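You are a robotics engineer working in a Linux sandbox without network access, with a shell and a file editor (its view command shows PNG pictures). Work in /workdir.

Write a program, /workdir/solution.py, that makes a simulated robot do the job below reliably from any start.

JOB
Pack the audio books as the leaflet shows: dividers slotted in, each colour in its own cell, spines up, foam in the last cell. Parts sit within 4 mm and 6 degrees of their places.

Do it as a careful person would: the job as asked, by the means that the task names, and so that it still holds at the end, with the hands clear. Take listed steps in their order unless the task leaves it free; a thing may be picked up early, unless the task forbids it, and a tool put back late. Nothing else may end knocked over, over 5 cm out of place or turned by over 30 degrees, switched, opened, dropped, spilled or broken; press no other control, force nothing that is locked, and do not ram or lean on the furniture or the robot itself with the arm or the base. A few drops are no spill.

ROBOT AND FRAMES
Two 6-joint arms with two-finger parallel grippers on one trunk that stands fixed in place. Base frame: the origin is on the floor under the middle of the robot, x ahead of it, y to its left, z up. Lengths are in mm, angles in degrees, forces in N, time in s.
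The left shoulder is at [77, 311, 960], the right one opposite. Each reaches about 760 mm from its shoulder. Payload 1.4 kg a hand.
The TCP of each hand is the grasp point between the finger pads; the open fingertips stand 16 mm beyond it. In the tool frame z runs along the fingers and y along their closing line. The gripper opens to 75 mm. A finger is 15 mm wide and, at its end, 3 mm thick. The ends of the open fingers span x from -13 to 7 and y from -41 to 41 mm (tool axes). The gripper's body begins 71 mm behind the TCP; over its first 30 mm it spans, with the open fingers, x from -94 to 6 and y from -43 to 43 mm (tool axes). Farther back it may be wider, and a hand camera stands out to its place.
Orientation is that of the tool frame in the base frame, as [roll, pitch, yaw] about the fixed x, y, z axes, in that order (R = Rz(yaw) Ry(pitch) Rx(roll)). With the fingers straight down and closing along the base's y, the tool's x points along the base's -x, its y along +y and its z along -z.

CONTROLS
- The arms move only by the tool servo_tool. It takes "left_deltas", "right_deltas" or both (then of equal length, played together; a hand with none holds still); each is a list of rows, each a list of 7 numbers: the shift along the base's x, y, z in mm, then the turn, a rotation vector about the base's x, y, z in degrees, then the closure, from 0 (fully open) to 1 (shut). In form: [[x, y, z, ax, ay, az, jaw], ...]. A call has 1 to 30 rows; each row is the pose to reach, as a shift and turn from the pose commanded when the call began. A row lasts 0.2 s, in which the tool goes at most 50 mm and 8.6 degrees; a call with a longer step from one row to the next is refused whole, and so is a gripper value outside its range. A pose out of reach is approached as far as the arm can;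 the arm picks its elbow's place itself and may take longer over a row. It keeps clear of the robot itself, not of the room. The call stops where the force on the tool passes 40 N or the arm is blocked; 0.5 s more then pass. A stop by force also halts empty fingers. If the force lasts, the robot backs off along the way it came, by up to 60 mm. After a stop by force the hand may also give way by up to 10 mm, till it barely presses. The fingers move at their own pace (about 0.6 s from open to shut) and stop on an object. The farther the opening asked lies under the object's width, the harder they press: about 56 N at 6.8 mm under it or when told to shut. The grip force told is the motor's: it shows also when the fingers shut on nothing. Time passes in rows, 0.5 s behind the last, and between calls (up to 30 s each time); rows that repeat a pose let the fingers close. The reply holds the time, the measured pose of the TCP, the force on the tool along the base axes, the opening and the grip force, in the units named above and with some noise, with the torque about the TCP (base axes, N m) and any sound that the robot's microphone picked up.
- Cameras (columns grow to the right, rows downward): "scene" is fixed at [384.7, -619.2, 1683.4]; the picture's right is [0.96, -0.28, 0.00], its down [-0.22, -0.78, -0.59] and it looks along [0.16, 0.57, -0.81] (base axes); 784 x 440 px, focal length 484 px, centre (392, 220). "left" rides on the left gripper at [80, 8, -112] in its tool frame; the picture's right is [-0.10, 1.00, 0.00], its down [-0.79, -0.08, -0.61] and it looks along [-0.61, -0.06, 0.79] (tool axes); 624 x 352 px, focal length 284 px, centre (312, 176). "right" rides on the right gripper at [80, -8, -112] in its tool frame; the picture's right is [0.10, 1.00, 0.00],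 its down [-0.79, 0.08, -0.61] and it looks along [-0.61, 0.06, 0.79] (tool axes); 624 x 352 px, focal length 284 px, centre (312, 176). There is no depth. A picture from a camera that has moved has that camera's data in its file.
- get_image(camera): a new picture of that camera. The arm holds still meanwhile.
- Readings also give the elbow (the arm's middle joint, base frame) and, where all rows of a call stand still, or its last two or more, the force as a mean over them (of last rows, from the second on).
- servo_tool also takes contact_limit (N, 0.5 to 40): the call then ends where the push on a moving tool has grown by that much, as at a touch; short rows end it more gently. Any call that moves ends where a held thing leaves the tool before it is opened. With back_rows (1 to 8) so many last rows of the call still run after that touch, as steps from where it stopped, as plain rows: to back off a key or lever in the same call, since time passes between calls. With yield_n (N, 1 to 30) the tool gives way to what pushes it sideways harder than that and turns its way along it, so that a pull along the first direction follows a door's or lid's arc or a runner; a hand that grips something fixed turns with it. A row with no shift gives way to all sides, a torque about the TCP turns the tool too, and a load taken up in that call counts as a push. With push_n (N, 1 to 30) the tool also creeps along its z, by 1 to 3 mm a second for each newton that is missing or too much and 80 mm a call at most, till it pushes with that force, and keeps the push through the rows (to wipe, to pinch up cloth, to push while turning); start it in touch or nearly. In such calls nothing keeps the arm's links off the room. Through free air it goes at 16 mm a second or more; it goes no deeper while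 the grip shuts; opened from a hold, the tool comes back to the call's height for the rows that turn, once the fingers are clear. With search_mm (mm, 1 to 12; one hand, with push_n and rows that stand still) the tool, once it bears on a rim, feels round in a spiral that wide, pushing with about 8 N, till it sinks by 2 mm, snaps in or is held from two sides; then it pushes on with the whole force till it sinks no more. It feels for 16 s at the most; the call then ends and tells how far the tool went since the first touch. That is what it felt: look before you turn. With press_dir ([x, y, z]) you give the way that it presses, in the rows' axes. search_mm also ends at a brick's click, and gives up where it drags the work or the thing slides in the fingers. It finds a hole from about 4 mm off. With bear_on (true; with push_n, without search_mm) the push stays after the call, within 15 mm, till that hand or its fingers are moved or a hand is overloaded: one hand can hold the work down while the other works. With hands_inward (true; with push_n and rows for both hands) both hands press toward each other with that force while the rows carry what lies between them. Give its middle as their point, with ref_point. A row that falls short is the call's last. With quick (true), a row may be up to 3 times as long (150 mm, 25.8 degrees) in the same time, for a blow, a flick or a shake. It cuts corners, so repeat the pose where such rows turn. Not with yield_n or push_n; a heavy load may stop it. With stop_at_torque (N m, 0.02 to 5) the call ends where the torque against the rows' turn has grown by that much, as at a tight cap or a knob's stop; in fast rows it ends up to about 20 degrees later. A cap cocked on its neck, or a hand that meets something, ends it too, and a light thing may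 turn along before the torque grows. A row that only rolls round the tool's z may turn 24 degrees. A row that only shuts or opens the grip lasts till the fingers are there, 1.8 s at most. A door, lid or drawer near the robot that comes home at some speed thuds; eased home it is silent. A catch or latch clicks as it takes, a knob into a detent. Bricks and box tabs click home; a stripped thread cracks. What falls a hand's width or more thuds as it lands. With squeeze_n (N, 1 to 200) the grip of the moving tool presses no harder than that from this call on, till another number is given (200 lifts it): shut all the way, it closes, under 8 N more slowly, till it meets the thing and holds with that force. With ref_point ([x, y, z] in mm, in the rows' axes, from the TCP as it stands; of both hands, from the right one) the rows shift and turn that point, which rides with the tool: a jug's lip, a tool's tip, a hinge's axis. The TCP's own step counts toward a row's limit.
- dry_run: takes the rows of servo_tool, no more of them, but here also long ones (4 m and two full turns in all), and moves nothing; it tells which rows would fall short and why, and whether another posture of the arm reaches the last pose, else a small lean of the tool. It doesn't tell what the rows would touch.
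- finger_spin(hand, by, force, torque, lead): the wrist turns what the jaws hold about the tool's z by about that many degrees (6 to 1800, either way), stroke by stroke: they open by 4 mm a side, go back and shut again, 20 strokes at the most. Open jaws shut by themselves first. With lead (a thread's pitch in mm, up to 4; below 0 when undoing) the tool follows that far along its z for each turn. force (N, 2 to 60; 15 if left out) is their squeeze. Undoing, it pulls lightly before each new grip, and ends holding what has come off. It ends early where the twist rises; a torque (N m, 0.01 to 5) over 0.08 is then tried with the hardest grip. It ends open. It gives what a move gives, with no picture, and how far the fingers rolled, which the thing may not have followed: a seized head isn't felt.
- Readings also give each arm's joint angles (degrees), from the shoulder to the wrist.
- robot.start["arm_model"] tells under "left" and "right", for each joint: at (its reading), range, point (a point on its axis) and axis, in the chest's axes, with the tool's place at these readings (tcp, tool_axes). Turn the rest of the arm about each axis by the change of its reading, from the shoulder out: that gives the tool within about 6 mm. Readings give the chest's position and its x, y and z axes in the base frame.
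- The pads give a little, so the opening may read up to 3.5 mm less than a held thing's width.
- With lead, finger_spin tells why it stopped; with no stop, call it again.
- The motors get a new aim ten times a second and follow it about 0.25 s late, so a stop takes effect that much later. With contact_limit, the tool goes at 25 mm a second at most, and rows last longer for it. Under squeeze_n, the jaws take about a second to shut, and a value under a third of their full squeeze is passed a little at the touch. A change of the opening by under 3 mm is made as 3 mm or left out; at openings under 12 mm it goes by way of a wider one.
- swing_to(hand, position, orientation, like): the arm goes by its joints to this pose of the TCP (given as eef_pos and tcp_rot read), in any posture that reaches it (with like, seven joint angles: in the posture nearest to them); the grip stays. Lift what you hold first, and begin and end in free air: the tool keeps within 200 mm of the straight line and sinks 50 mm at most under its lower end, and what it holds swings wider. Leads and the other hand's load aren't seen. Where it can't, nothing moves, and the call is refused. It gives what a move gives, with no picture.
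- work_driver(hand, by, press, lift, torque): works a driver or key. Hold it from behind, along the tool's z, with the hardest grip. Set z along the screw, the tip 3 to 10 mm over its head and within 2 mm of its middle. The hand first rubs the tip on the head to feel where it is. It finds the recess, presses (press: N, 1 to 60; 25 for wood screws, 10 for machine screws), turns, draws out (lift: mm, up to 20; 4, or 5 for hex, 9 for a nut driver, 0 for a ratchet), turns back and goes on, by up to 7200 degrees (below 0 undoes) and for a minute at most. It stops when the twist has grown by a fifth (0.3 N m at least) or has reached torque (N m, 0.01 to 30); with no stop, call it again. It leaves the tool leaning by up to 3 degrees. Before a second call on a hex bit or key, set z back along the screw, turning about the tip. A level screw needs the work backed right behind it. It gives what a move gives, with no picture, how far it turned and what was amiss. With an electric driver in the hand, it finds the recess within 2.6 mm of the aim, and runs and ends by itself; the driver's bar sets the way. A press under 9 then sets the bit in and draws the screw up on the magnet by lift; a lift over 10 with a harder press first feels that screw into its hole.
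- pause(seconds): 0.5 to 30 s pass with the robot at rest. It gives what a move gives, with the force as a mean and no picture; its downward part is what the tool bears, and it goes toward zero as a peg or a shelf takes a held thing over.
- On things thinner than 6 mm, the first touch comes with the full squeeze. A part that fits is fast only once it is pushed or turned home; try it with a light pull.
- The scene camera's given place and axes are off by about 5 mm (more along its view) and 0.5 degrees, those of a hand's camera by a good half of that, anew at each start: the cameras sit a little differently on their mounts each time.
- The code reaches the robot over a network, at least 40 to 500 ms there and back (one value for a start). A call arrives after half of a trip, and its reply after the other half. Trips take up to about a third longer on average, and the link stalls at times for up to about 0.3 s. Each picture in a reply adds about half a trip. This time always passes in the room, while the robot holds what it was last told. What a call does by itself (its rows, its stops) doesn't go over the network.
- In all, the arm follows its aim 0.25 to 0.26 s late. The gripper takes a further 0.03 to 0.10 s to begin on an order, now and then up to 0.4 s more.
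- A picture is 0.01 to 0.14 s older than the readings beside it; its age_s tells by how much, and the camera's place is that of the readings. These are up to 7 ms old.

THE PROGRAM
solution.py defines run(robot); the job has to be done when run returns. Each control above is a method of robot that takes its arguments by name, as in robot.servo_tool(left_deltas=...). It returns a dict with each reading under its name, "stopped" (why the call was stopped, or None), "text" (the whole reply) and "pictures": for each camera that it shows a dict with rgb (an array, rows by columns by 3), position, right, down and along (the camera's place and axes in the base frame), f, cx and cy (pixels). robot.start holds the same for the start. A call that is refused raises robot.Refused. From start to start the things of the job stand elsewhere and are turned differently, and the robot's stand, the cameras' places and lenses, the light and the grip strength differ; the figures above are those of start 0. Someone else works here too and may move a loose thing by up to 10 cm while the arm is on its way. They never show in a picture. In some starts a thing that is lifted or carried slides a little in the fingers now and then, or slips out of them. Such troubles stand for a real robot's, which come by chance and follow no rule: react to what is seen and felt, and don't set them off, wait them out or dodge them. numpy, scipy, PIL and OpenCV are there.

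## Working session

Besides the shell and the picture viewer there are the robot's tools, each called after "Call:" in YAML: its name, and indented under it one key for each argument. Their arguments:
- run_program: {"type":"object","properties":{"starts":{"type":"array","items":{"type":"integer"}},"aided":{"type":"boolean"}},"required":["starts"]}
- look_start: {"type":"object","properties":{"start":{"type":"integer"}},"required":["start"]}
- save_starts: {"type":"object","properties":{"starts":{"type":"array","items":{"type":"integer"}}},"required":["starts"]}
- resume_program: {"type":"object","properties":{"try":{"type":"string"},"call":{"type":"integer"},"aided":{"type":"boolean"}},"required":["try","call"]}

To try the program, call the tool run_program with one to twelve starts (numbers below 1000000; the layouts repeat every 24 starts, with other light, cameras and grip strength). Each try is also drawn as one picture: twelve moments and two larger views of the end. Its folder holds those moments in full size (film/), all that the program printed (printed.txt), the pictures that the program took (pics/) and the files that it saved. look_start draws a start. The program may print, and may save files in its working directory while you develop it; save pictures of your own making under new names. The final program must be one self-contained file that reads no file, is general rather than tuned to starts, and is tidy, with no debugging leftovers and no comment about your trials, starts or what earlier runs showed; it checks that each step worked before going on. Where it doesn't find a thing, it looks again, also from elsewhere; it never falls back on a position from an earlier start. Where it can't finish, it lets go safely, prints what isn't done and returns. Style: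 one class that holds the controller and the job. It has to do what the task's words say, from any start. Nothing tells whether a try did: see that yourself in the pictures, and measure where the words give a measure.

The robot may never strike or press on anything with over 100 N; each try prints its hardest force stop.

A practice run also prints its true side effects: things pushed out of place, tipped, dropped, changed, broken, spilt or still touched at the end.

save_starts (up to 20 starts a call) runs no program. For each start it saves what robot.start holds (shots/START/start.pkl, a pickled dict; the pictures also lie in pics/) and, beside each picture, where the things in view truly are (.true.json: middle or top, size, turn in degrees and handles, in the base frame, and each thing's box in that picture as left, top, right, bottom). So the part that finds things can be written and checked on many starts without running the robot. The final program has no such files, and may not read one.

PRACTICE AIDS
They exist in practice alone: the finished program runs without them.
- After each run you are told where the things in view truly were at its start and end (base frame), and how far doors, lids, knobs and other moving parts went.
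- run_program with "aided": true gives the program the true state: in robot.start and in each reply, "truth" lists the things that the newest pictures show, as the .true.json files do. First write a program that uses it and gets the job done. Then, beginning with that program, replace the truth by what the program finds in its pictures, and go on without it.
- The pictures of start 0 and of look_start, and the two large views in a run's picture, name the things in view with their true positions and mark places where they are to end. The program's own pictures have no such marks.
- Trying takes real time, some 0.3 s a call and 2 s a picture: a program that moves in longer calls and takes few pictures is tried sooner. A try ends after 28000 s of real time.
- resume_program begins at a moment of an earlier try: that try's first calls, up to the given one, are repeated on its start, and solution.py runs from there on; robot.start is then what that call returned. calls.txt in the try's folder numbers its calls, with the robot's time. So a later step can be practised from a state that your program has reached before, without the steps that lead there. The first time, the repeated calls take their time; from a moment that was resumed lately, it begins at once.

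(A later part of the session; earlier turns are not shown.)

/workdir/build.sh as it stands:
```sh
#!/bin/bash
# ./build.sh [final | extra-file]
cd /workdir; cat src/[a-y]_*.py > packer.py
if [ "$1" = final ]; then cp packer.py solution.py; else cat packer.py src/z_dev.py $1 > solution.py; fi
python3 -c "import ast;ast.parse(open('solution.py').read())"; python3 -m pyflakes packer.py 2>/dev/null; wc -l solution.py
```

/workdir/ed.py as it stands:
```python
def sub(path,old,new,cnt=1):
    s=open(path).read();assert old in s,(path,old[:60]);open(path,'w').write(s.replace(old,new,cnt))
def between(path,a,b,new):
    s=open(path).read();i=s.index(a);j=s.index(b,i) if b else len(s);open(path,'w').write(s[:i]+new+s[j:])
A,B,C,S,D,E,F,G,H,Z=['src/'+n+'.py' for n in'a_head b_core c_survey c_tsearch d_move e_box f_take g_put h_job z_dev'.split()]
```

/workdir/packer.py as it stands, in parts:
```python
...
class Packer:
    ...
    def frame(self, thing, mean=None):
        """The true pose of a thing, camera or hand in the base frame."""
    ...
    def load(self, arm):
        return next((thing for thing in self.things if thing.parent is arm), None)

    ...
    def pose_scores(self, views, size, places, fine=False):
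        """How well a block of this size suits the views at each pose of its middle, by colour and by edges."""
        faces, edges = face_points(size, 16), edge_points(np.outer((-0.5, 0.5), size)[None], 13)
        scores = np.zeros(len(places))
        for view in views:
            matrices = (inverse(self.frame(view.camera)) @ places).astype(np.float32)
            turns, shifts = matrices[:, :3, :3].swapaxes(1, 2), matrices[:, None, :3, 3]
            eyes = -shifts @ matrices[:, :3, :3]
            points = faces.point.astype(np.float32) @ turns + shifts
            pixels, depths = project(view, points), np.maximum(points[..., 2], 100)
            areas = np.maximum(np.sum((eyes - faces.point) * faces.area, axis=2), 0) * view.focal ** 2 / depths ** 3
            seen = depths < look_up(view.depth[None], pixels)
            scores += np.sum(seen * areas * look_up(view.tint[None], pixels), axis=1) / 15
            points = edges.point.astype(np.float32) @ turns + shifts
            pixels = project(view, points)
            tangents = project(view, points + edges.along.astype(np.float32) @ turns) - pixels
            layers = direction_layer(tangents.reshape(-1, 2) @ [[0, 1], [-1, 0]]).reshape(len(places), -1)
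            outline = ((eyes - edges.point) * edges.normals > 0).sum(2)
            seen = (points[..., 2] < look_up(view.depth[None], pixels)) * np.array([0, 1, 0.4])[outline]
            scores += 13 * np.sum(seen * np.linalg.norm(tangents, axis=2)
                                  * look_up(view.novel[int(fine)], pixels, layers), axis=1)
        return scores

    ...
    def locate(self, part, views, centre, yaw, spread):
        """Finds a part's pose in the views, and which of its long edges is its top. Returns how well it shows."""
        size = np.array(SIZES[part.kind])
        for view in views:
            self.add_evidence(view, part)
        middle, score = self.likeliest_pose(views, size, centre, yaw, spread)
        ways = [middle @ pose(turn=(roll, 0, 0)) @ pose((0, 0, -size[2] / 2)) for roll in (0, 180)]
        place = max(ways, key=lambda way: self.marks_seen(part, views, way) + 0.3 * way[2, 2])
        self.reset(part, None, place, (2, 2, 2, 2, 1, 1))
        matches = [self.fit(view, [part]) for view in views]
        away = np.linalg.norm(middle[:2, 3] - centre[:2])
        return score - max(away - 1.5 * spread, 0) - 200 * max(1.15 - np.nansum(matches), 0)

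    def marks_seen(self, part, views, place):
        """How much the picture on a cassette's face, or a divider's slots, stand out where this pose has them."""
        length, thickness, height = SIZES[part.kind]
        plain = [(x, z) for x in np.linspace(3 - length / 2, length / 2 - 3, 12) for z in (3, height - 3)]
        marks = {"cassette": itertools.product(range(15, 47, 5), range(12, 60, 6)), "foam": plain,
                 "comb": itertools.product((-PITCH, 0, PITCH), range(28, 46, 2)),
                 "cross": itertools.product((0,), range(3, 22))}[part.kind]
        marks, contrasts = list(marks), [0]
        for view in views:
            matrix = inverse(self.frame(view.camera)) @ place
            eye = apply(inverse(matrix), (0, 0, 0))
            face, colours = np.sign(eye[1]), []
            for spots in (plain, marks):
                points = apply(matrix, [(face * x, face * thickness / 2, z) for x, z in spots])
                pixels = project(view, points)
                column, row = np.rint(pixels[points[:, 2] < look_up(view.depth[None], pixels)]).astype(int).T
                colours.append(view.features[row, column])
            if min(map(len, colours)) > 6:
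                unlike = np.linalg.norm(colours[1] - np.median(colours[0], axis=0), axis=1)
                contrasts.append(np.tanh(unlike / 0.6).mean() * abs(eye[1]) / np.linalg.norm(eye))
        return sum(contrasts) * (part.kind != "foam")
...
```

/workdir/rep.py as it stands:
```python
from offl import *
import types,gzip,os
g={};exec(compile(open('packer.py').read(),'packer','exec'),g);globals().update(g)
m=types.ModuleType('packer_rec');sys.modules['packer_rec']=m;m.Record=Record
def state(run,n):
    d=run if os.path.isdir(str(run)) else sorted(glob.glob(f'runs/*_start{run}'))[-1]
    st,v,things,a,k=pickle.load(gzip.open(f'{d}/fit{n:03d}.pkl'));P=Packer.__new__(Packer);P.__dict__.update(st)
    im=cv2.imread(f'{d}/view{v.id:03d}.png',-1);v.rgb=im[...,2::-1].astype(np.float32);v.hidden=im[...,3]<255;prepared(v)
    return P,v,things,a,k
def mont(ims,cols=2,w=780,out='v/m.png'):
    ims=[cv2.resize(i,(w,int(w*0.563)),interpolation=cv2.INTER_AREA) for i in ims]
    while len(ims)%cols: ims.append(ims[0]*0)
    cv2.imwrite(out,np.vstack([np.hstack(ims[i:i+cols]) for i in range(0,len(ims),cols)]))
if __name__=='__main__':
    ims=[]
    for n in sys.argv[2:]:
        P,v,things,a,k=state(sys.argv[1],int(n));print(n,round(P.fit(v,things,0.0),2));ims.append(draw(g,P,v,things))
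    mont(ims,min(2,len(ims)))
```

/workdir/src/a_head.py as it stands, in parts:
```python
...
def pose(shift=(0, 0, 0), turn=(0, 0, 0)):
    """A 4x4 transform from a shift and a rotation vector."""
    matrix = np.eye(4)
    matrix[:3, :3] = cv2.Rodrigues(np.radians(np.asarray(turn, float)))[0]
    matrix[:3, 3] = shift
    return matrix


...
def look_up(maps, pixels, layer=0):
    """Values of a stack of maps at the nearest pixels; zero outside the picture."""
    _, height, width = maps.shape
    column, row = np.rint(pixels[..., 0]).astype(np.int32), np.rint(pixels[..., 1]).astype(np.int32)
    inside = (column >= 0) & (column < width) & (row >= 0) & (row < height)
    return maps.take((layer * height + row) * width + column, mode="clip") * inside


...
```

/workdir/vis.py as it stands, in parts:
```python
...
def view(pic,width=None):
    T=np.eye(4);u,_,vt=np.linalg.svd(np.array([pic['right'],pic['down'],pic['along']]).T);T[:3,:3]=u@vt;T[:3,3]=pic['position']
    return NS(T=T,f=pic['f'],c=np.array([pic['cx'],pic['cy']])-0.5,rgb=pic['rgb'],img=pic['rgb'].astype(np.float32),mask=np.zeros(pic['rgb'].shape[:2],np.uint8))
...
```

```bash
cd /workdir; cat src/g_put.py src/h_job.py src/z_dev.py
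```

```text
    # ------------------------------------------------------------ putting parts in

    def goal(self, part, arm=None):
        """A part's place in the box. The comb's x axis points away from the hand that packs it."""
        turn = -90 * (arm or self.arms[0]).side if part.kind == "comb" else 0
        return pose((*part.spot, FLOOR), (0, 0, turn))

    def way_in(self, part, arm):
        """The poses in the box that a part goes through.

        It comes slanting, so that its near lower corner enters first. Then that corner is
        drawn against the near side and the part is levelled, which brings the far corner in.
        """
        half, rim, tall = SIZES[part.kind][0] / 2, RIM - FLOOR, SIZES["cassette"][2]
        upper, lower = part.lanes

        def at(inward, aside, height, slant):
            return self.goal(part, arm) @ pose((inward - half, aside, height), (0, -slant, 0)) @ pose((half, 0, 0))

        if part.kind in DIVIDERS:
            slant = np.degrees(9 / half)
            return Record(over=at(1, 0, rim + 30, slant), aim=at(1, 0, rim + 4, slant), across=0.5,
                          corner=[at(1, 0, rim - 9, slant)],
                          level=[at(-1.5, 0, rim - 9, slant), at(-1.5, 0, rim - 13, 0)])
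        return Record(over=at(5, upper, tall + 34, 8), aim=at(5, upper, tall + 5, 8), across=1.0,
                      corner=[at(5, upper, tall - 5, 8), at(5, lower, rim + 6, 8), at(5, lower, rim - 12, 8)],
                      level=[at(-4, lower, rim - 12, 8), at(-4, lower, rim - 24, 0)])

    def hand_for(self, part, place):
        """The hand's pose that brings the part it holds to this place in the box."""
        return self.frame(self.box) @ place @ self.relative(part.parent, part)

    def depths(self, part):
        """How far the near and the far end of a part's lower edge are below the box's rim."""
        half = SIZES[part.kind][0] / 2
        return RIM - apply(self.relative(part, self.box), [(-half, 0, 0), (half, 0, 0)])[:, 2]

    def views_of_box(self, arm):
        """Measures the box from the side and with the working hand's camera, and returns both views."""
        self.loosen(self.box, STANDING * 0.5)
        side, own = self.snap(self.other(arm).camera), self.snap(arm.camera)
        self.check(side, self.box)
        self.fit(own, self.family(self.box))
        return side, own

    def watch(self, part, slide=2.0):
        """Measures the box and the part in the hand, with the hand's own camera and from the side."""
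        for view in self.views_of_box(part.parent)[::-1]:
            self.measure_load(part, view, slide)
            slide = 0

    def measure_load(self, part, view, slide=1.0):
        """Fits a held part, which may have slid between the fingers by about this much."""
        hand = self.relative(part.parent, part)
        across = np.abs(hand[:3, 1])
        play = np.r_[1.02 - across, 0.03 + 0.8 * across]
        self.loosen(part, slide * play, hand[:3, 3])
        match = self.fit(view, [part])
        return match if match >= MATCH else self.fit_loosely(view, [part], [(part, 8 * play, hand[:3, 3])])

    def put_in(self, part):
        arm, divider = part.parent, part.kind in DIVIDERS
        way = self.way_in(part, arm)

        def follow(places, pace=4.0):
            self.glide(arm, [self.hand_for(part, place) for place in places], pace)

        def corner():
            return apply(self.relative(part, arm), (-SIZES[part.kind][0] / 2, 0, 0))

        self.stand_by(self.other(arm), part)
        self.travel(arm, self.hand_for(part, way.over))
        self.stand_by(self.other(arm), part)
        self.watch(part)
        if not self.well_held(part):
            raise Trouble(f"the {part.name} has slid between the fingers")
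        self.settle(arm, self.hand_for(part, way.aim), way.across, 1.5, corner())
        follow(way.corner)
        if self.depths(part)[0] < 4.5:
            self.wiggle(arm, corner(), 3, 0, 7)
        self.watch(part, slide=1.0)
        if self.depths(part)[0] < 4:
            raise Trouble(f"the {part.name} caught on the rim")
        follow(way.level, pace=3)
        self.watch(part, slide=1.0)
        if divider and self.depths(part).min() < 6:
            self.wiggle(arm, corner(), 1, 1.2, 6)
            self.watch(part, slide=1.0)
        if self.depths(part).min() < (5 if divider else 14):
            raise Trouble(f"the far end of the {part.name} doesn't go in")
        self.lower(part)

    def lower(self, part):
        """Lowers a part as far as the fingers have room, and works it free where it catches."""
        arm, place = part.parent, self.goal(part, part.parent) @ pose((0, 0, 1))
        tips = apply(place @ self.relative(arm, part), hand_hulls(0)[0])[:, 2].min()
        if part.kind not in DIVIDERS:
            level = RIM if abs(part.lanes[1]) > 3 else FLOOR + SIZES["cassette"][2]
            place = moved(place, (0, 0, max(level + 3 - tips, 0)))
        for _ in range(3):
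            if self.glide(arm, [self.hand_for(part, place)]) < 4:
                break
            self.wiggle(arm, np.zeros(3), 2.5, 0.5, 6)
        self.watch(part, slide=1.0)
        if RIM - place[2, 3] - self.depths(part).min() > 14:
            raise Trouble(f"the {part.name} doesn't go down")

    def let_go(self, part):
        arm = part.parent
        self.reset(part, self.box, self.goal(part, arm), np.zeros(6))
        self.set_jaws(arm, SIZES[part.kind][1] + 13)
        self.rise(arm, 60)
        self.inspect(part, arm)

    def inspect(self, part, arm):
        """Measures how a part sits in the box. One whose end rests on the rim is lost."""
        goal, half = self.goal(part, arm), SIZES[part.kind][0] / 2
        self.reset(part, self.box, goal, (1, 1, 2.5, 1.5, 1.5, 0.4))
        side, own = self.views_of_box(arm)
        seated = [self.fit(view, [part], least=np.inf) for view in (side, own)]
        kept, tilted = (self.mean.copy(), self.covariance.copy()), []
        for end in (-1, 1):
            turn = (0, end * np.degrees(np.arcsin((RIM - FLOOR) / 2 / half)), 0)
            self.reset(part, self.box, goal @ pose((end * half, 0, 0), turn) @ pose((-end * half, 0, 0)),
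                       (4, 1, 3, 1.5, 3, 0.4))
            tilted.append(self.fit(side, [part], least=np.inf))
        part.place, (self.mean, self.covariance), part.match = goal, kept, np.fmax(*seated)
        if not part.match > 0.3 or np.fmax(*tilted) > max(seated[0], 0.35) + 0.12:
            self.lose(part)

    def sits(self, part):
        """Whether a part is in its place, whichever of its ends points where. A cassette may be on either side."""
        if part.lost or part.spot is None or part.parent in self.arms:
            return False
        place, middle = self.relative(part, self.box), (0, 0, SIZES[part.kind][2] / 2)
        miss = np.abs(apply(place, middle) - middle - (*part.cell, FLOOR)) - (0, 9.4 * (part.kind == "cassette"), 0)
        turn = (inverse(self.goal(part)) @ place)[:3, :3]
        return min(abs(turn[0, 0]), turn[2, 2]) > np.cos(np.radians(7)) and np.all(np.abs(miss) < (4, 3.8, 5.5))

    def press(self, part, arm):
        """Pushes on the top of a part with the shut fingers."""
        for along, tilt in SPOTS[part.kind]:
            top = hand_pose((along / 2, 0, SIZES[part.kind][2] + finger_drop(tilt)), 0, tilt)
            hand = self.frame(self.box) @ self.goal(part, arm) @ top
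            if self.reaches(arm, moved(hand, (0, 0, 45))):
                break
        self.travel(arm, moved(hand, (0, 0, 45)), 4)
        self.settle(arm, moved(hand, (0, 0, 28)), 1.5, 3)
        self.glide(arm, [moved(hand, (0, 0, -8))], pace=3)
        self.rise(arm, 60)
        self.inspect(part, arm)


    # ------------------------------------------------------------ the job

    def stages(self):
        """Gives each part its place in the box, and returns the leaflet's steps as lists of parts."""
        comb = [part for part in self.parts if part.kind == "comb"]
        crosses = sorted((part for part in self.parts if part.kind == "cross"), key=lambda part: -self.ground(part)[1])
        for part, y in zip(comb + crosses, (0, PITCH, 0, -PITCH)):
            part.cell = part.spot = np.array([0, y])
        contents = []
        for row, x in ((BACK_ROW, 58), (FRONT_ROW, -58)):
            for colour, y in zip(row, PITCH * np.array([1.5, 0.5, -0.5, -1.5])):
                for part in self.parts:
                    if part.colour == colour:
                        part.cell = part.spot = -self.label_side * np.array([x, y])
                        contents.append(part)
        return comb, crosses, contents[:-1], contents[-1:]

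    def mates(self, part):
        """The other cassette of the same colour, if it is in its place."""
        return [other for other in self.parts if other is not part and other.colour == part.colour
                and other.kind == "cassette" and self.sits(other)]

    def choose_spot(self, part):
        """The first cassette of a pair is set against one side of its cell, to leave room for the second."""
        plan = self.label_side * np.array([10.3, -5, -5]) * (part.kind == "cassette")
        for mate in self.mates(part):
            plan = np.sign(part.cell[1] - self.relative(mate, self.box)[1, 3]) * np.array([8.5, 1.7, -1.5])
        part.spot, part.lanes = part.cell + (0, plan[0]), plan[1:]

    def pack(self, part):
        """Takes a part from wherever it is to its place, and checks that it sits there."""
        self.bring_box(leeway=(30, 35, 10))
        self.choose_spot(part)
        if part.lost:
            self.search(part)
        if self.sits(part):
            return
        self.fetch(part)
        arm = part.parent
        self.put_in(part)
        self.let_go(part)
        if not (part.lost or self.sits(part)):
            self.press(part, arm)
        if not self.sits(part):
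            self.lose(part)
            raise Trouble(f"the {part.name} doesn't sit in its place")

    def pack_stage(self, parts):
        """Packs these parts. One that fails waits for the others; what is in its cell is then looked at again."""
        for _ in range(4):
            for part in sorted(parts, key=lambda part: not part.lost):
                try:
                    if not self.sits(part):
                        self.persist(self.pack, part, tries=10 if part.kind in DIVIDERS else 4)
                except Trouble as trouble:
                    print("Left for later:", trouble)
                    if part.parent in self.arms:
                        for mate in self.mates(part):
                            self.lose(mate)
                    self.persist(self.empty_hands)
        if not all(map(self.sits, parts)):
            raise Trouble("a step of the leaflet can't be finished")

    def check_contents(self):
        """Looks at the packed box from two sides. What isn't seen in its place is lost."""
        self.find_holders()
        parts = [part for part in self.parts if part.kind not in DIVIDERS]
        matches = np.zeros(len(parts))
        for arm in self.arms:
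            self.park(self.other(arm))
            view = self.look_at(arm, self.ground(self.box), distance=270)
            self.check(view, self.box)
            for number, part in enumerate(parts):
                self.loosen(part, (0.5, 0.5, 2, 1, 1, 0.2))
                matches[number] = np.fmax(matches[number], self.fit(view, [part]))
        for part, match in zip(parts, matches):
            if match < 0.3 or not self.sits(part):
                self.lose(part)

    def empty_hands(self):
        self.back_off()
        for arm in self.arms:
            if self.load(arm):
                self.find_holders()
                self.set_down(self.load(arm))

    def run(self):
        try:
            self.persist(self.survey)
            self.persist(self.read_label, tries=6)
            stages = self.stages()
            for parts in stages:
                self.pack_stage(parts)
            self.persist(self.check_contents)
            for parts in stages:
                self.pack_stage(parts)
        except Trouble as trouble:
            print("Stopping:", trouble)
        try:
            self.persist(self.empty_hands)
            for arm in self.arms:
                self.persist(self.park, arm)
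        except Trouble as trouble:
            print("The hands aren't clear:", trouble)
        missing = [part.name for part in self.parts if not self.sits(part)]
        if missing or not self.parts:
            print("Not packed:", ", ".join(missing) or "everything")
        else:
            print("The box is packed.")


def run(robot):
    Packer(robot).run()


# ---- dev hooks
import pickle,sys,types,time,os,traceback,gzip
np.set_printoptions(precision=1,suppress=True,linewidth=200)
_m=types.ModuleType('packer_rec');sys.modules['packer_rec']=_m;_m.Record=Record;Record.__module__='packer_rec'
_n=[0,0,0];_snap=Packer.snap;_fit=Packer.fit;_refine=Packer.refine;_last=[]
def _snap2(self,camera):
    v=_snap(self,camera);_n[0]+=1;v.id=_n[0];return v
def _refine2(self,*a):
    r=_refine(self,*a);_last.append(r);return r
def _save(view):
    if not hasattr(view,'saved'):
        view.saved=1;cv2.imwrite(f'view{view.id:03d}.png',np.dstack([view.rgb[...,::-1].astype(np.uint8),255-view.hidden.astype(np.uint8)]))
    return Record(**{k_:v for k_,v in view.__dict__.items() if k_ in('camera','focal','centre','id','eye')})
def _st(self): return {k_:v for k_,v in self.__dict__.items() if k_!='robot'}
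def _fit2(self,view,things,*a,**k):
    _n[1]+=1
    with gzip.open(f'fit{_n[1]:03d}.pkl','wb',1) as f: pickle.dump((_st(self),_save(view),things,a,k),f)
    _last.clear();m=_fit(self,view,things,*a,**k);r=max(_last,key=lambda r:r.score) if _last else None
    print(f'      fit {_n[1]} view {view.id} {view.camera.name} {things[0].kind}x{len(things)} m={m:.2f}',f'z={np.linalg.norm(r.guess):.1f}' if hasattr(r,'guess') else '')
    return m
Packer.snap=_snap2;Packer.fit=_fit2;Packer.refine=_refine2
def _after(name,text):
    old=getattr(Packer,name)
    def new(self,*a,**k):
        r=old(self,*a,**k);t=text(self,r,*a,**k)
        if t: print(t)
        return r
    setattr(Packer,name,new)
def _held(s,arm):
    p=s.load(arm)
    if p is None or p is s.box: return ''
    h=SIZES[p.kind][0]/2;return ' '.join(map(str,apply(s.relative(p,s.box),[(-h,0,0),(h,0,0)])))
_after('watch',lambda s,r,p,**k:f'   seen {_held(s,p.parent)} in hand {twist(s.relative(p.parent,p))} #{s.robot.n}')
for _w in('settle','wiggle','glide','shift'): _after(_w,lambda s,r,arm,*a,_w=_w,**k:_held(s,arm) and f'   {_w} {_held(s,arm)} #{s.robot.n}')
_after('inspect',lambda s,r,p,arm:f'INSPECT {p.name} m={p.match:.2f} {twist(inverse(s.goal(p,arm))@s.relative(p,s.box))} {s.sits(p)} #{s.robot.n}')
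def _opt(r): return f'{r.arm.name} at={r.hand[:3,3]} tilt={np.degrees(np.arcsin(r.hand[0,2])):.0f} lean={r.lean} roll={r.roll} open={r.opening:.0f} serves={r.serves} cost={r.cost:.0f}'
_after('choose_grip',lambda s,r,p:f'GRIP {p.name} '+(f'{_opt(r)} #{s.robot.n}' if r else 'none'))
_after('hand_over',lambda s,r,p:f'HANDOVER {p.name} {_opt(p.grip)} #{s.robot.n}')
_after('regrip',lambda s,r,p:f'REGRIP {p.name} {_opt(p.grip)} #{s.robot.n}')
_after('set_down',lambda s,r,p:f'SETDOWN {p.name} {twist(s.frame(p))} #{s.robot.n}')
_after('check_contents',lambda s,r:'FINAL '+' | '.join(f'{p.colour[:3]} {p.match:.2f} {int(p.lost)} {twist(inverse(s.goal(p))@s.relative(p,s.box))[:3]}' for p in s.parts))
_after('drag',lambda s,r,p:f'DRAG {r} {p.name} to {twist(s.frame(p))[:3]} #{s.robot.n}')
_after('close',lambda s,r,arm,*a:f'   closed {r}')
_after('wall_grip',lambda s,r,poses:'WALL none' if r is None else f'WALL {r[0].name} {twist(r[1])} {r[2]}/{len(poses)} from {s.ground(s.box)} #{s.robot.n}')
_after('read_label',lambda s,r:f'LABEL {s.label_side} box {s.ground(s.box)} #{s.robot.n}')
_after('survey',lambda s,r:f'SURVEY box {s.ground(s.box)} foam {s.ground(s.foam)} {s.foam.match:.2f} '+' '.join(p.colour[:3] for p in s.parts))
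_after('best_place',lambda s,r,v,t,*a,**k:f'   place {t.kind} {r[0][:2,3]} {heading(r[0]):.0f} {r[1]:.2f}')
_after('locate',lambda s,r,p,*a:f'FOUND {r>SIZES[p.kind][0]} {r:.0f} {p.name} {twist(s.frame(p))} m={p.match:.2f}')
_drive=Packer.drive
def _drive2(s,arm,aims,pace=40.,rest=1):
    r=_drive(s,arm,aims,pace,rest)
    if sys._getframe(1).f_code.co_name=='settle': print('      try',twist(inverse(aims[-1])@arm.reading),arm.trim)
    return r
Packer.drive=_drive2
def _dump(s,r,part,centre):
    _n[2]+=1
    with gzip.open(f'search{_n[2]:02d}.pkl','wb',1) as f: pickle.dump((_st(s),[_save(v) for v in r],part,centre,s.robot.truth),f)
    return f'SEARCH {_n[2]} {part.name} {centre}'
_after('search_views',_dump)
class _Tap:
    def __init__(s,r): s.r=r;s.start=r.start;s.Refused=r.Refused;s.n=0;s.truth=None
    def __getattr__(s,name):
        def call(**k):
            rep=getattr(s.r,name)(**k);s.n+=1;s.truth=rep.get('truth',s.truth)
            if name=='servo_tool':
                odd=[l for l in rep['text'].split('\n') if not l.startswith(('clock','left_','right_','chest','stops so far')) and 'allow a turn' not in l]
                if odd or rep['stopped']: print('   !! call',s.n,rep['clock'],' | '.join(odd)[:170],[rep[a+'_eef_pos'] for a in('left','right') if a+'_deltas' in k])
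            return rep
        return call
def _main(P): P.run()
#EXTRA
def run(robot):
    with open('log.txt','w',buffering=1) as f:
        old=sys.stdout;sys.stdout=f
        try: _main(Packer(_Tap(robot)))
        except Exception: traceback.print_exc(file=f)
        finally: sys.stdout=old
```

```bash
cd /workdir; export OMP_NUM_THREADS=1 OPENBLAS_NUM_THREADS=1
python3 - <<'E'
from ed import *
sub(S,"""                column, row = np.rint(pixels[points[:, 2] < look_up(view.depth[None], pixels)]).astype(int).T
""","""                seen = np.maximum(points[:, 2], 25) < look_up(view.depth[None], pixels)
                column, row = np.rint(pixels[seen]).astype(int).T
""")
E
./build.sh; cat t21.py t22.py; cat ex6.py; cat summ.sh summ2.sh
```

```text
2193 solution.py
from t16 import *
from multiprocessing import Pool
def one(a):
    d,n=a;P,views,part,centre,truth=load_search(d,n);part.lost=True
    if not truth: return None
    near=centre[2]>100
    sc=P.locate(part,views,centre,heading(P.frame(part)),45 if near else 85);ok=sc>SIZES[part.kind][0]*(1 if near else 1.2)+20*(not near)
    size=np.array(SIZES[part.kind]);mid=P.frame(part)@pose((0,0,size[2]/2))
    key={'cassette':'boxed','foam':'foam','comb':'comb','cross':'cross'}[part.kind]
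    T=[np.array(list(t.values())[1],float) for t in truth if key in t['name']]
    known=[(P.frame(p)@(0,0,size[2]/2,1))[:3] for p in P.parts if p is not part and p.kind==part.kind and not p.lost]
    T=[t for t in T if not known or min(np.linalg.norm(t-k) for k in known)>17]
    err=min((mid[:3,3]-t for t in T),key=np.linalg.norm) if T else np.full(3,999.)
    there=bool(T) and min(np.linalg.norm((t-centre)[:2]) for t in T)<150
    tot=P.pose_scores(views,size,mid[None],True)[0]
    for v in views: v.novel=[0*x for x in v.novel]
    col=P.pose_scores(views,size,mid[None],True)[0]
    return dict(id=f'{d[5:8]}_{d[14:]}:{n}',kind=part.kind,ok=ok,err=err,there=there,near=near,tot=tot,sc=sc,col=col,m=np.nansum([P.fit(v,[part],9) for v in views]))
if __name__=='__main__':
    jobs=[]
    for d in sorted(sum((glob.glob(f'runs/{r}_start*') for r in sys.argv[1:]),[])):
        ns=list(range(1,len(glob.glob(d+'/search*'))+1))
        jobs+=[(d,n) for n in (ns if len(ns)<25 else ns[:9]+ns[9::3])]
    out=[o for o in Pool(2).map(one,jobs,1) if o];pickle.dump(out,open('/tmp/t21.pkl','wb'))
import pickle,numpy as np
out=pickle.load(open('/tmp/t21.pkl','rb'))
for div in (True,False):
    R=[o for o in out if (o['kind'] in('comb','cross'))==div]
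    good=lambda o:np.abs(o['err'][:2]).max()<22 and abs(o['err'][2])<22
    f=lambda o:f"{o['sc']:.0f}"+('' if o['ok']==good(o) else '!')
    print('DIV' if div else 'CAS');G=sorted([o for o in R if good(o)],key=lambda o:o['sc'])
    print(' right',len(G),' '.join(f(o)+(f"z{o['err'][2]:.0f}" if abs(o['err'][2])>6 else '') for o in G[:22]))
    W=sorted([o for o in R if not good(o)],key=lambda o:-o['sc'])
    print(' wrong',len(W),' '.join(f(o) for o in W[:22]))
    print(' missed',' '.join(o['id'] for o in W if o['there']))
SHARE={'comb':0.6,'cross':0.6,'cassette':0.3,'foam':1}
def _main(P):
    rng=np.random.default_rng(int(abs(P.robot.start['left_eef_pos'][2])*10+abs(P.robot.start['right_eef_pos'][2])*1000))
    raw=P.robot.servo_tool;st=Record(calls=0,done=set())
    def servo_tool(**k):
        arm=next(a for a in P.arms if a.name+'_deltas' in k);part=P.load(arm)
        if any(part is p for p in P.parts) and id(part) not in st.done and sys._getframe(4).f_code.co_name=='travel':
            rows=k[arm.name+'_deltas'];st.done.add(id(part))
            if rng.uniform()<SHARE[part.kind]:
                n=min(int(rng.integers(2,7)),len(rows)-1);c=1-(arm.width+14+10*(part.kind=='foam'))/75
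                rows=[r[:6]+[r[6] if i<n else c] for i,r in enumerate((rows+rows[-1:]*2)[:n+2])]
                rep=dict(raw(**{arm.name+'_deltas':rows}));rep['stopped']='slip';rep['text']+=' the held thing left the tool'
                print('DROP',part.name,rep[arm.name+'_eef_pos']);return rep
        return raw(**k)
    P.robot.servo_tool=servo_tool
    P.run()
#!/bin/bash
# ./summ.sh RUN [lines]
for d in runs/$1_start*; do echo "== $d $(grep -c INSPECT $d/log.txt) inspected; reach: $(grep -c 'out of reach' $d/log.txt)"; grep -E 'DRAG|DROP|Not packed|Stopping|Left for|HANDOVER|REGRIP|SETDOWN|Trying|packed|Error|stopped in|SEARCH|FOUND|False|lean=-?[1-9]' $d/log.txt | sed 's/the commanded pose is now the measured one//' | cut -c1-150 | head -${2:-7}; done
#!/bin/bash
for d in runs/$1_start*; do echo "== $d"; grep -E 'DRAG|DROP|Not packed|Stopping|Left for|HANDOVER|REGRIP|SETDOWN|Trying|packed|Error|stopped in|FOUND|False|lean=-?[1-9]|roll=-?[1-9]|GRIP.*none' $d/log.txt | grep -v slipped | python3 brief.py | head -${2:-30}; done
```

```bash
cd /workdir; export OMP_NUM_THREADS=1 OPENBLAS_NUM_THREADS=1; time (python3 t21.py 026 028; python3 t22.py)
```

```text
DIV
 right 33 312 319 320 328 361 365z14 371 382 398 399 406 417z7 439 452 459 468 471 472 476 484 503 505
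 wrong 42 990! 594! 479! 359! 345! 318! 262 253! 249! 248! 242! 241! 232 230 230 225 220 215 212 211 196 196
 missed 028_216:22 028_216:4 028_217:9 028_218:1 028_217:8 028_217:7 028_218:4 028_218:3 028_218:10 028_218:5 028_217:16 026_207:1 028_217:6 028_218:7 028_218:8 028_218:9
CAS
 right 5 234 235 238 264 385
 wrong 7 173! 142! 102 81 58 -121 -143
 missed 028_218:13 028_218:16 028_218:19
real	4m12.566s
user	7m57.431s
sys	0m14.615s
```

```bash
cd /workdir; python3 - <<'E'
import pickle,numpy as np
np.set_printoptions(precision=0,suppress=True)
out=pickle.load(open('/tmp/t21.pkl','rb'))
good=lambda o:np.abs(o['err'][:2]).max()<22 and abs(o['err'][2])<22
for o in sorted(out,key=lambda o:-o['sc']):
    if not good(o) and o['sc']>130: print(o['id'],o['kind'],o['err'],o['there'],o['near'],round(o['tot']),round(o['sc']),round(o['col']),round(o['m'],2))
E
cat t16.py t17.py
```

```text
028_216:22 cross [-114.  188.  144.] True False 1254 990 -52 0.13
028_216:4 cross [-70.  21. 158.] True True 733 594 -40 0.59
028_216:25 cross [362. 336. -15.] False True 344 479 -35 1.62
028_217:46 cross [-39. 391.  -4.] False True 248 359 -129 1.14
028_217:9 cross [-28. -80.  47.] True True 210 345 -18 1.29
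028_217:49 cross [-16. 401.  -2.] False True 188 318 -188 1.07
028_217:10 cross [-12. 514.  48.] False False 239 262 -83 1.38
028_217:19 cross [-33. 541.  15.] False True 184 253 -56 1.29
028_216:9 cross [ 73. 818.   0.] False True 291 249 -32 0.89
028_217:22 cross [-14. 542.   8.] False True 216 248 -58 1.4
028_216:6 cross [ 56. 888.  -2.] False True 255 242 -67 1.03
028_217:34 cross [-34. 507.  38.] False True 178 241 -108 1.36
028_217:28 cross [-16. 544.  19.] False True 180 232 -61 1.15
028_218:1 cross [-28.  16.   3.] True True 164 230 -7 1.83
028_217:25 cross [-31. 508.  37.] False True 141 230 -104 1.38
028_217:8 cross [-27. -84.  48.] True True 71 225 -190 1.24
028_216:7 cross [ 80. 815.  -5.] False True 279 220 -32 0.89
028_217:7 cross [-36.  -9.  20.] True True 184 215 -35 1.1
028_217:43 cross [-31. 525.  44.] False True 144 212 -151 1.32
028_217:40 cross [-33. 523.  41.] False True 167 211 -161 1.51
028_217:37 cross [-27. 506.  38.] False True 142 196 -110 1.3
028_216:19 cross [ 56. 831.  -4.] False True 225 196 -33 0.89
028_216:13 cross [ 56. 847.  -4.] False True 198 192 -56 0.91
028_217:52 cross [  3. 409.  -6.] False True 88 189 -238 0.98
028_217:31 cross [-37. 507.  30.] False True 59 186 -138 1.1
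028_216:16 cross [ 55. 878.  -1.] False True 233 181 -46 0.89
028_217:13 cross [ -10. -144.    2.] False True 134 181 -162 1.27
028_216:5 cross [ 40. 790.  25.] False False 135 174 -20 1.24
028_217:3 cassette [999. 999. 999.] False True -131 173 -262 1.36
028_218:4 cross [-54. 108.   2.] True True 87 170 -123 1.28
028_217:58 cross [ 16. 240.  14.] False True 72 169 -111 1.19
028_218:3 cross [-56. 109.   3.] True True 52 167 -158 1.17
028_216:8 cross [ 45. 841.  18.] False False 177 166 -28 1.34
028_218:10 cross [-66. 106.  -1.] True True 100 164 -125 1.53
028_217:55 cross [-47. 631.   8.] False True 175 162 -82 1.53
028_218:5 cross [-67.  86.  17.] True True 102 154 -29 1.15
028_217:16 cross [ -23. -110.    3.] True True 81 152 -145 1.09
028_217:4 cassette [999. 999. 999.] False True 104 142 -54 1.31
026_207:1 comb [-45.  71.  16.] True True 140 142 -120 0.84
028_216:10 cross [ 53. 894.  -5.] False True 149 142 -69 0.85
028_217:6 cross [ -3. -75.  36.] True True 230 134 30 0.96
from rep import *
def load_search(d,n):
    st,views,part,centre,truth=pickle.load(gzip.open(f'{d}/search{n:02d}.pkl'));P=Packer.__new__(Packer);P.__dict__.update(st)
    if not hasattr(P,'certain'): P.certain=P.add_states(np.zeros(6))
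    for v in views:
        im=cv2.imread(f'{d}/view{v.id:03d}.png',-1);v.rgb=im[...,2::-1].astype(np.float32);v.hidden=im[...,3]<255;prepared(v)
        if hasattr(v,'eye'): v.camera=Record(kind='camera',name='x',parent=None,place=inverse(v.eye),states=P.certain)
    return P,views,part,centre,truth
def show(P,v,part,tint=False):
    size=np.array(SIZES[part.kind]);c=project(v,apply(P.relative(part,v.camera),(0,0,size[2]/2)))
    im=cv2.resize(v.rgb.astype(np.uint8)[...,::-1],None,fx=2,fy=2,interpolation=cv2.INTER_CUBIC)
    if tint: im=cv2.resize(np.dstack([np.clip(v.tint*(v.depth>0)*170+85,0,255).astype(np.uint8)]*3),None,fx=2,fy=2)
    C=corners(part.shape);px=(project(v,apply(P.relative(part,v.camera),C))+.5)*2
    for a in range(8):
        for b in range(a):
            if np.sum(C[a]!=C[b])==1: cv2.line(im,tuple(px[a].astype(int)),tuple(px[b].astype(int)),(0,0,255) if min(C[a,2],C[b,2])>1 else (0,255,255),2)
    x=int(np.clip(c[0]*2-220,0,im.shape[1]-440));y=int(np.clip(c[1]*2-200,0,im.shape[0]-400))
    return cv2.resize(im[y:y+400,x:x+440],(198,180),interpolation=cv2.INTER_AREA)
if __name__=='__main__':
    rows=[]
    for spec in sys.argv[2:]:
        d,ns=spec.split(':');d='runs/'+d
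        for n in (map(int,ns.split(',')) if ns else range(1,len(glob.glob(d+'/search*'))+1)):
            P,views,part,centre,truth=load_search(d,n);t=time.time();part.lost=True
            ok=P.locate(part,views,centre,heading(P.frame(part)),45);M=P.frame(part);size=np.array(SIZES[part.kind]);mid=M@pose((0,0,size[2]/2))
            flip=mid@pose(turn=(180,0,0))@pose((0,0,-size[2]/2))
            print(d[5:],n,part.name[:6],ok,np.round(mid[:3,3]),'up %.2f'%M[2,2],'score %.0f'%P.pose_scores(views,size,mid[None],True)[0],np.array([P.fit(v,[part],9) for v in views]),'marks %.2f %.2f'%(P.marks_seen(part,views,M),P.marks_seen(part,views,flip)),'%.1fs'%(time.time()-t))
            r=np.hstack([show(P,v,part) for v in views]+[show(P,views[2],part,True)]);cv2.putText(r,f'{d[-2:]}:{n}',(2,14),0,.5,(255,255,255),2);rows.append(r)
    if len(rows)%2: rows.append(rows[0]*0)
    cv2.imwrite(sys.argv[1],np.vstack([np.hstack(rows[i:i+2]) for i in range(0,len(rows),2)]))
from t16 import *
from multiprocessing import Pool
def one(a):
    d,n=a;P,views,part,centre,truth=load_search(d,n);t=time.time();part.lost=True
    if os.environ.get('NEG'):
        centre=centre+np.array([0,(-1 if centre[1]>0 else 1)*150,0])*0
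        yaw=heading(P.frame(part));ok=P.locate(part,views,centre,yaw,45)
        q=P.add_part(part.kind,None,(0,0,0),np.zeros(6));q.colour=part.colour;q.name='NEG'+part.name;q.lost=True;part.lost=False;part=q
        ok=P.locate(part,views,centre,yaw,80)
    else: ok=P.locate(part,views,centre,heading(P.frame(part)),45)
    M=P.frame(part);size=np.array(SIZES[part.kind]);mid=M@pose((0,0,size[2]/2))
    flip=mid@pose(turn=(180,0,0))@pose((0,0,-size[2]/2))
    s=f"{d[5:8]}_{d[14:]:2} {n:2} {part.name[:6]:6} {ok!s:5} {np.round(mid[:3,3])} up {M[2,2]:.2f} sc {P.pose_scores(views,size,mid[None],True)[0]:.0f} {np.round([P.fit(v,[part],9) for v in views],2)} mk {P.marks_seen(part,views,M):.1f} {P.marks_seen(part,views,flip):.1f} {time.time()-t:.0f}s"
    r=np.hstack([show(P,v,part) for v in views][:3]+[show(P,views[-1],part,True)]);cv2.putText(r,f'{d[-2:]}:{n}',(2,14),0,.5,(255,255,255),2)
    return s,r
if __name__=='__main__':
    jobs=[]
    for spec in sys.argv[2:]:
        d,ns=spec.split(':');d='runs/'+d
        jobs+=[(d,n) for n in (map(int,ns.split(',')) if ns else range(1,len(glob.glob(d+'/search*'))+1))]
    out=Pool(2).map(one,jobs,1);rows=[r for s,r in out];print('\n'.join(s for s,r in out))
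    if len(rows)%2: rows.append(rows[0]*0)
    cv2.imwrite(sys.argv[1],np.vstack([np.hstack(rows[i:i+2]) for i in range(0,len(rows),2)]))
```

```bash
cd /workdir; python3 - <<'E'
import pickle,numpy as np
np.set_printoptions(precision=0,suppress=True)
out=pickle.load(open('/tmp/t21.pkl','rb'))
good=lambda o:np.abs(o['err'][:2]).max()<22 and abs(o['err'][2])<22
for o in sorted(out,key=lambda o:-o['sc']):
    if good(o): print(o['id'],o['kind'],o['err'],o['there'],o['near'],round(o['tot']),round(o['sc']),round(o['col']),round(o['m'],2))
E
export OMP_NUM_THREADS=1 OPENBLAS_NUM_THREADS=1; sed -i 's/{ok!s:5}/{ok:.0f}/' t17.py;  python3 t17.py v/m.png 028_start216:4,22,25 028_start217:46,9,7,6 028_start218:1
```

```text
026_203:2 cross [ 4. -4.  1.] True True 763 806 324 2.11
026_204:2 cross [11. -3.  1.] True True 755 783 314 1.79
026_205:2 cross [1. 3. 1.] True True 751 779 223 1.66
028_216:2 cross [-3.  0.  1.] True True 698 716 240 2.51
026_206:4 cross [-10.   2.   1.] True True 686 643 104 2.57
026_202:2 cross [10. -4.  1.] True True 552 590 78 1.68
026_205:3 cross [-3. -2.  0.] True True 526 558 122 2.13
026_201:4 cross [ 2. -8.  1.] True True 540 551 -8 2.37
026_201:2 cross [ 2. -4.  1.] True True 493 538 157 1.86
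026_206:2 cross [-22.  19. -11.] True True 519 533 273 1.58
026_203:1 comb [ 4. -3.  1.] True True 462 507 107 2.36
026_204:4 cross [ 7. -6.  2.] True True 463 505 15 2.0
026_207:4 cross [-0.  9.  1.] True True 503 503 -26 1.85
026_205:4 cross [-4. -2.  1.] True True 469 484 -31 2.17
026_203:3 cross [ 1. -5.  0.] True True 456 476 -43 2.08
028_216:1 cross [-5. -0.  3.] True True 391 472 73 1.66
026_202:4 cross [ 1. -7.  1.] True True 462 471 -25 2.49
026_202:3 cross [ 1. -6.  0.] True True 455 468 -35 2.63
026_206:1 comb [-17.   2.   0.] True True 395 459 48 2.36
026_204:1 comb [11. -4.  1.] True True 394 452 77 2.25
026_203:4 cross [ 1. -5.  1.] True True 409 439 -51 2.32
028_217:1 cross [-13.  -3.   7.] True True 339 417 92 1.64
026_201:3 cross [  2. -12.   1.] True True 375 406 -73 2.18
026_204:3 cross [ 5. -7.  1.] True True 411 399 -27 2.51
026_206:3 cross [-10.   2.   1.] True True 383 398 -21 2.67
028_218:6 cassette [-1.  5.  1.] True True 343 385 117 2.6
026_205:1 comb [-0.  2.  1.] True True 348 382 89 1.81
026_207:2 cross [-8. 11.  2.] True True 297 371 -37 1.49
028_216:3 cross [-4. -7. 14.] True True 342 365 -59 1.5
028_220:1 cross [ 2. -2.  1.] True True 348 361 7 2.05
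026_201:1 comb [ 2. -5.  1.] True True 313 328 57 2.23
026_202:1 comb [4. 4. 1.] True True 249 320 -21 1.5
026_200:1 comb [-2.  6.  1.] True True 261 319 44 2.1
026_207:3 cross [0. 9. 0.] True True 274 312 -73 1.96
028_218:28 cassette [-2.  3.  1.] True True 249 264 -140 1.83
028_218:25 cassette [-2.  2.  1.] True True 225 238 -148 1.65
028_218:2 cassette [-1.  5.  0.] True True 182 235 -132 2.26
028_218:22 cassette [-3.  4.  0.] True True 213 234 -24 2.44
028_216  4 cross  594 [ 377. -278.  928.] up 0.05 sc 733 [0.35 0.24  nan] mk 0.0 0.0 6s
028_216 22 cross  573 [ 440. -304.  778.] up 0.99 sc 556 [0.54 0.51 0.15] mk 0.3 0.1 6s
028_216 25 cross  479 [809.  37. 755.] up 0.55 sc 344 [0.89 0.27 0.46] mk 0.2 0.2 6s
028_217 46 cross  359 [466. 174. 766.] up 0.97 sc 248 [0.44 0.38 0.32] mk 0.2 0.6 6s
028_217  9 cross  345 [ 477. -297.  817.] up -0.16 sc 210 [0.35 0.43 0.52] mk 1.8 1.2 6s
028_217  7 cross  215 [ 468. -228.  790.] up 0.99 sc 184 [0.58 0.25 0.28] mk 0.1 0.3 6s
028_217  6 cross  134 [ 501. -294.  806.] up 0.59 sc 230 [0.36 0.35 0.25] mk 0.3 0.0 6s
028_218  1 cross  230 [495. 350. 785.] up 1.00 sc 164 [0.72 0.44 0.67] mk 0.0 0.2 6s
```

View /workdir/v/m.png

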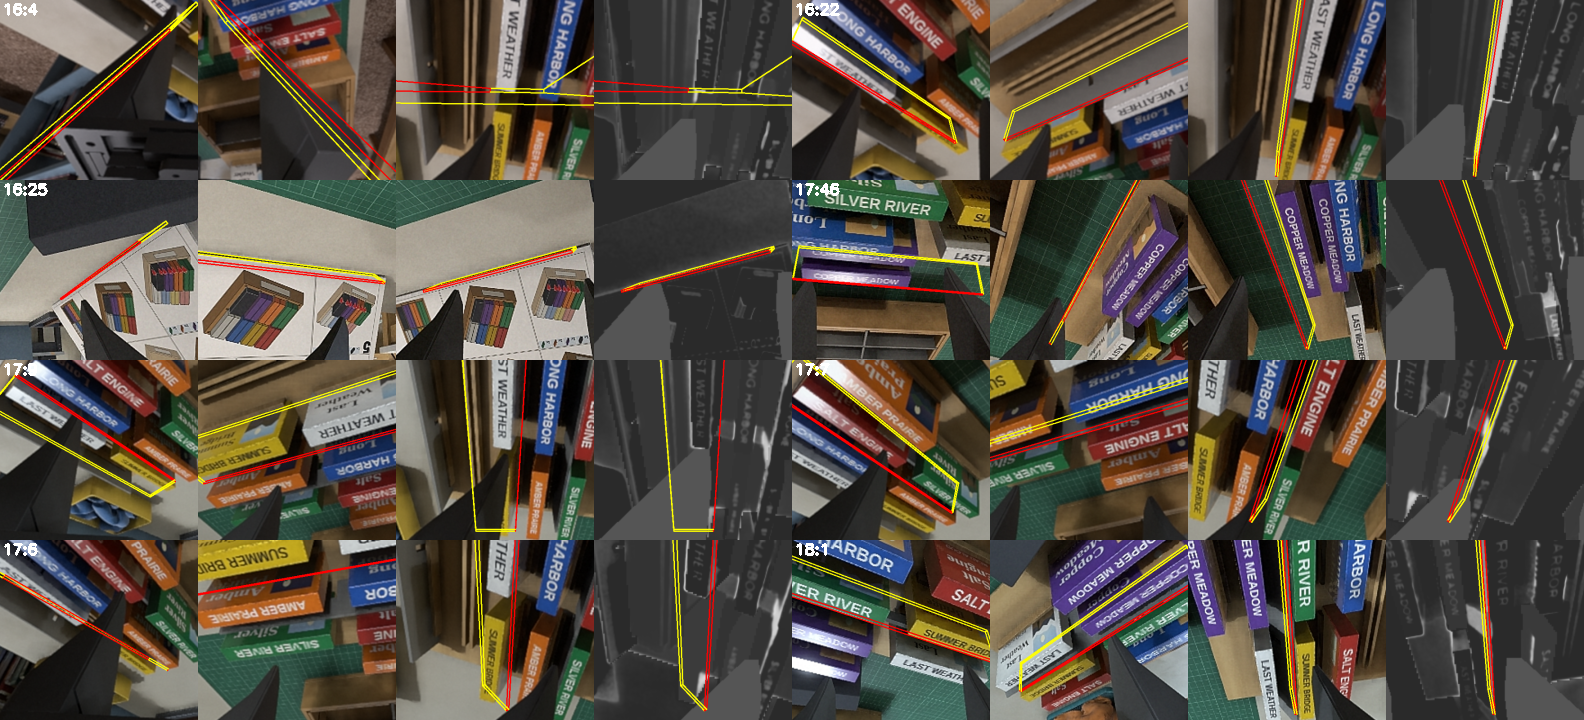

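```bash
cd /workdir; export OMP_NUM_THREADS=1 OPENBLAS_NUM_THREADS=1
python3 - <<'E'
from ed import *
sub(S,"""            seen = (points[..., 2] < look_up(view.depth[None], pixels)) * np.array([0, 1, 0.4])[outline]
            scores += 13 * np.sum(seen * np.linalg.norm(tangents, axis=2)
""","""            seen = (100 < points[..., 2]) & (points[..., 2] < look_up(view.depth[None], pixels))
            scores += 13 * np.sum(seen * np.array([0, 1, 0.4])[outline] * np.linalg.norm(tangents, axis=2)
""")
sub(S,"""        away = np.linalg.norm(middle[:2, 3] - centre[:2])
""","""        middle = self.frame(part) @ pose((0, 0, size[2] / 2))
        score = min(score, self.pose_scores(views, size, middle[None], fine=True)[0] + 30)
        away = np.linalg.norm(middle[:2, 3] - centre[:2])
""")
E
./build.sh ex6.py
```

```text
2211 solution.py
```

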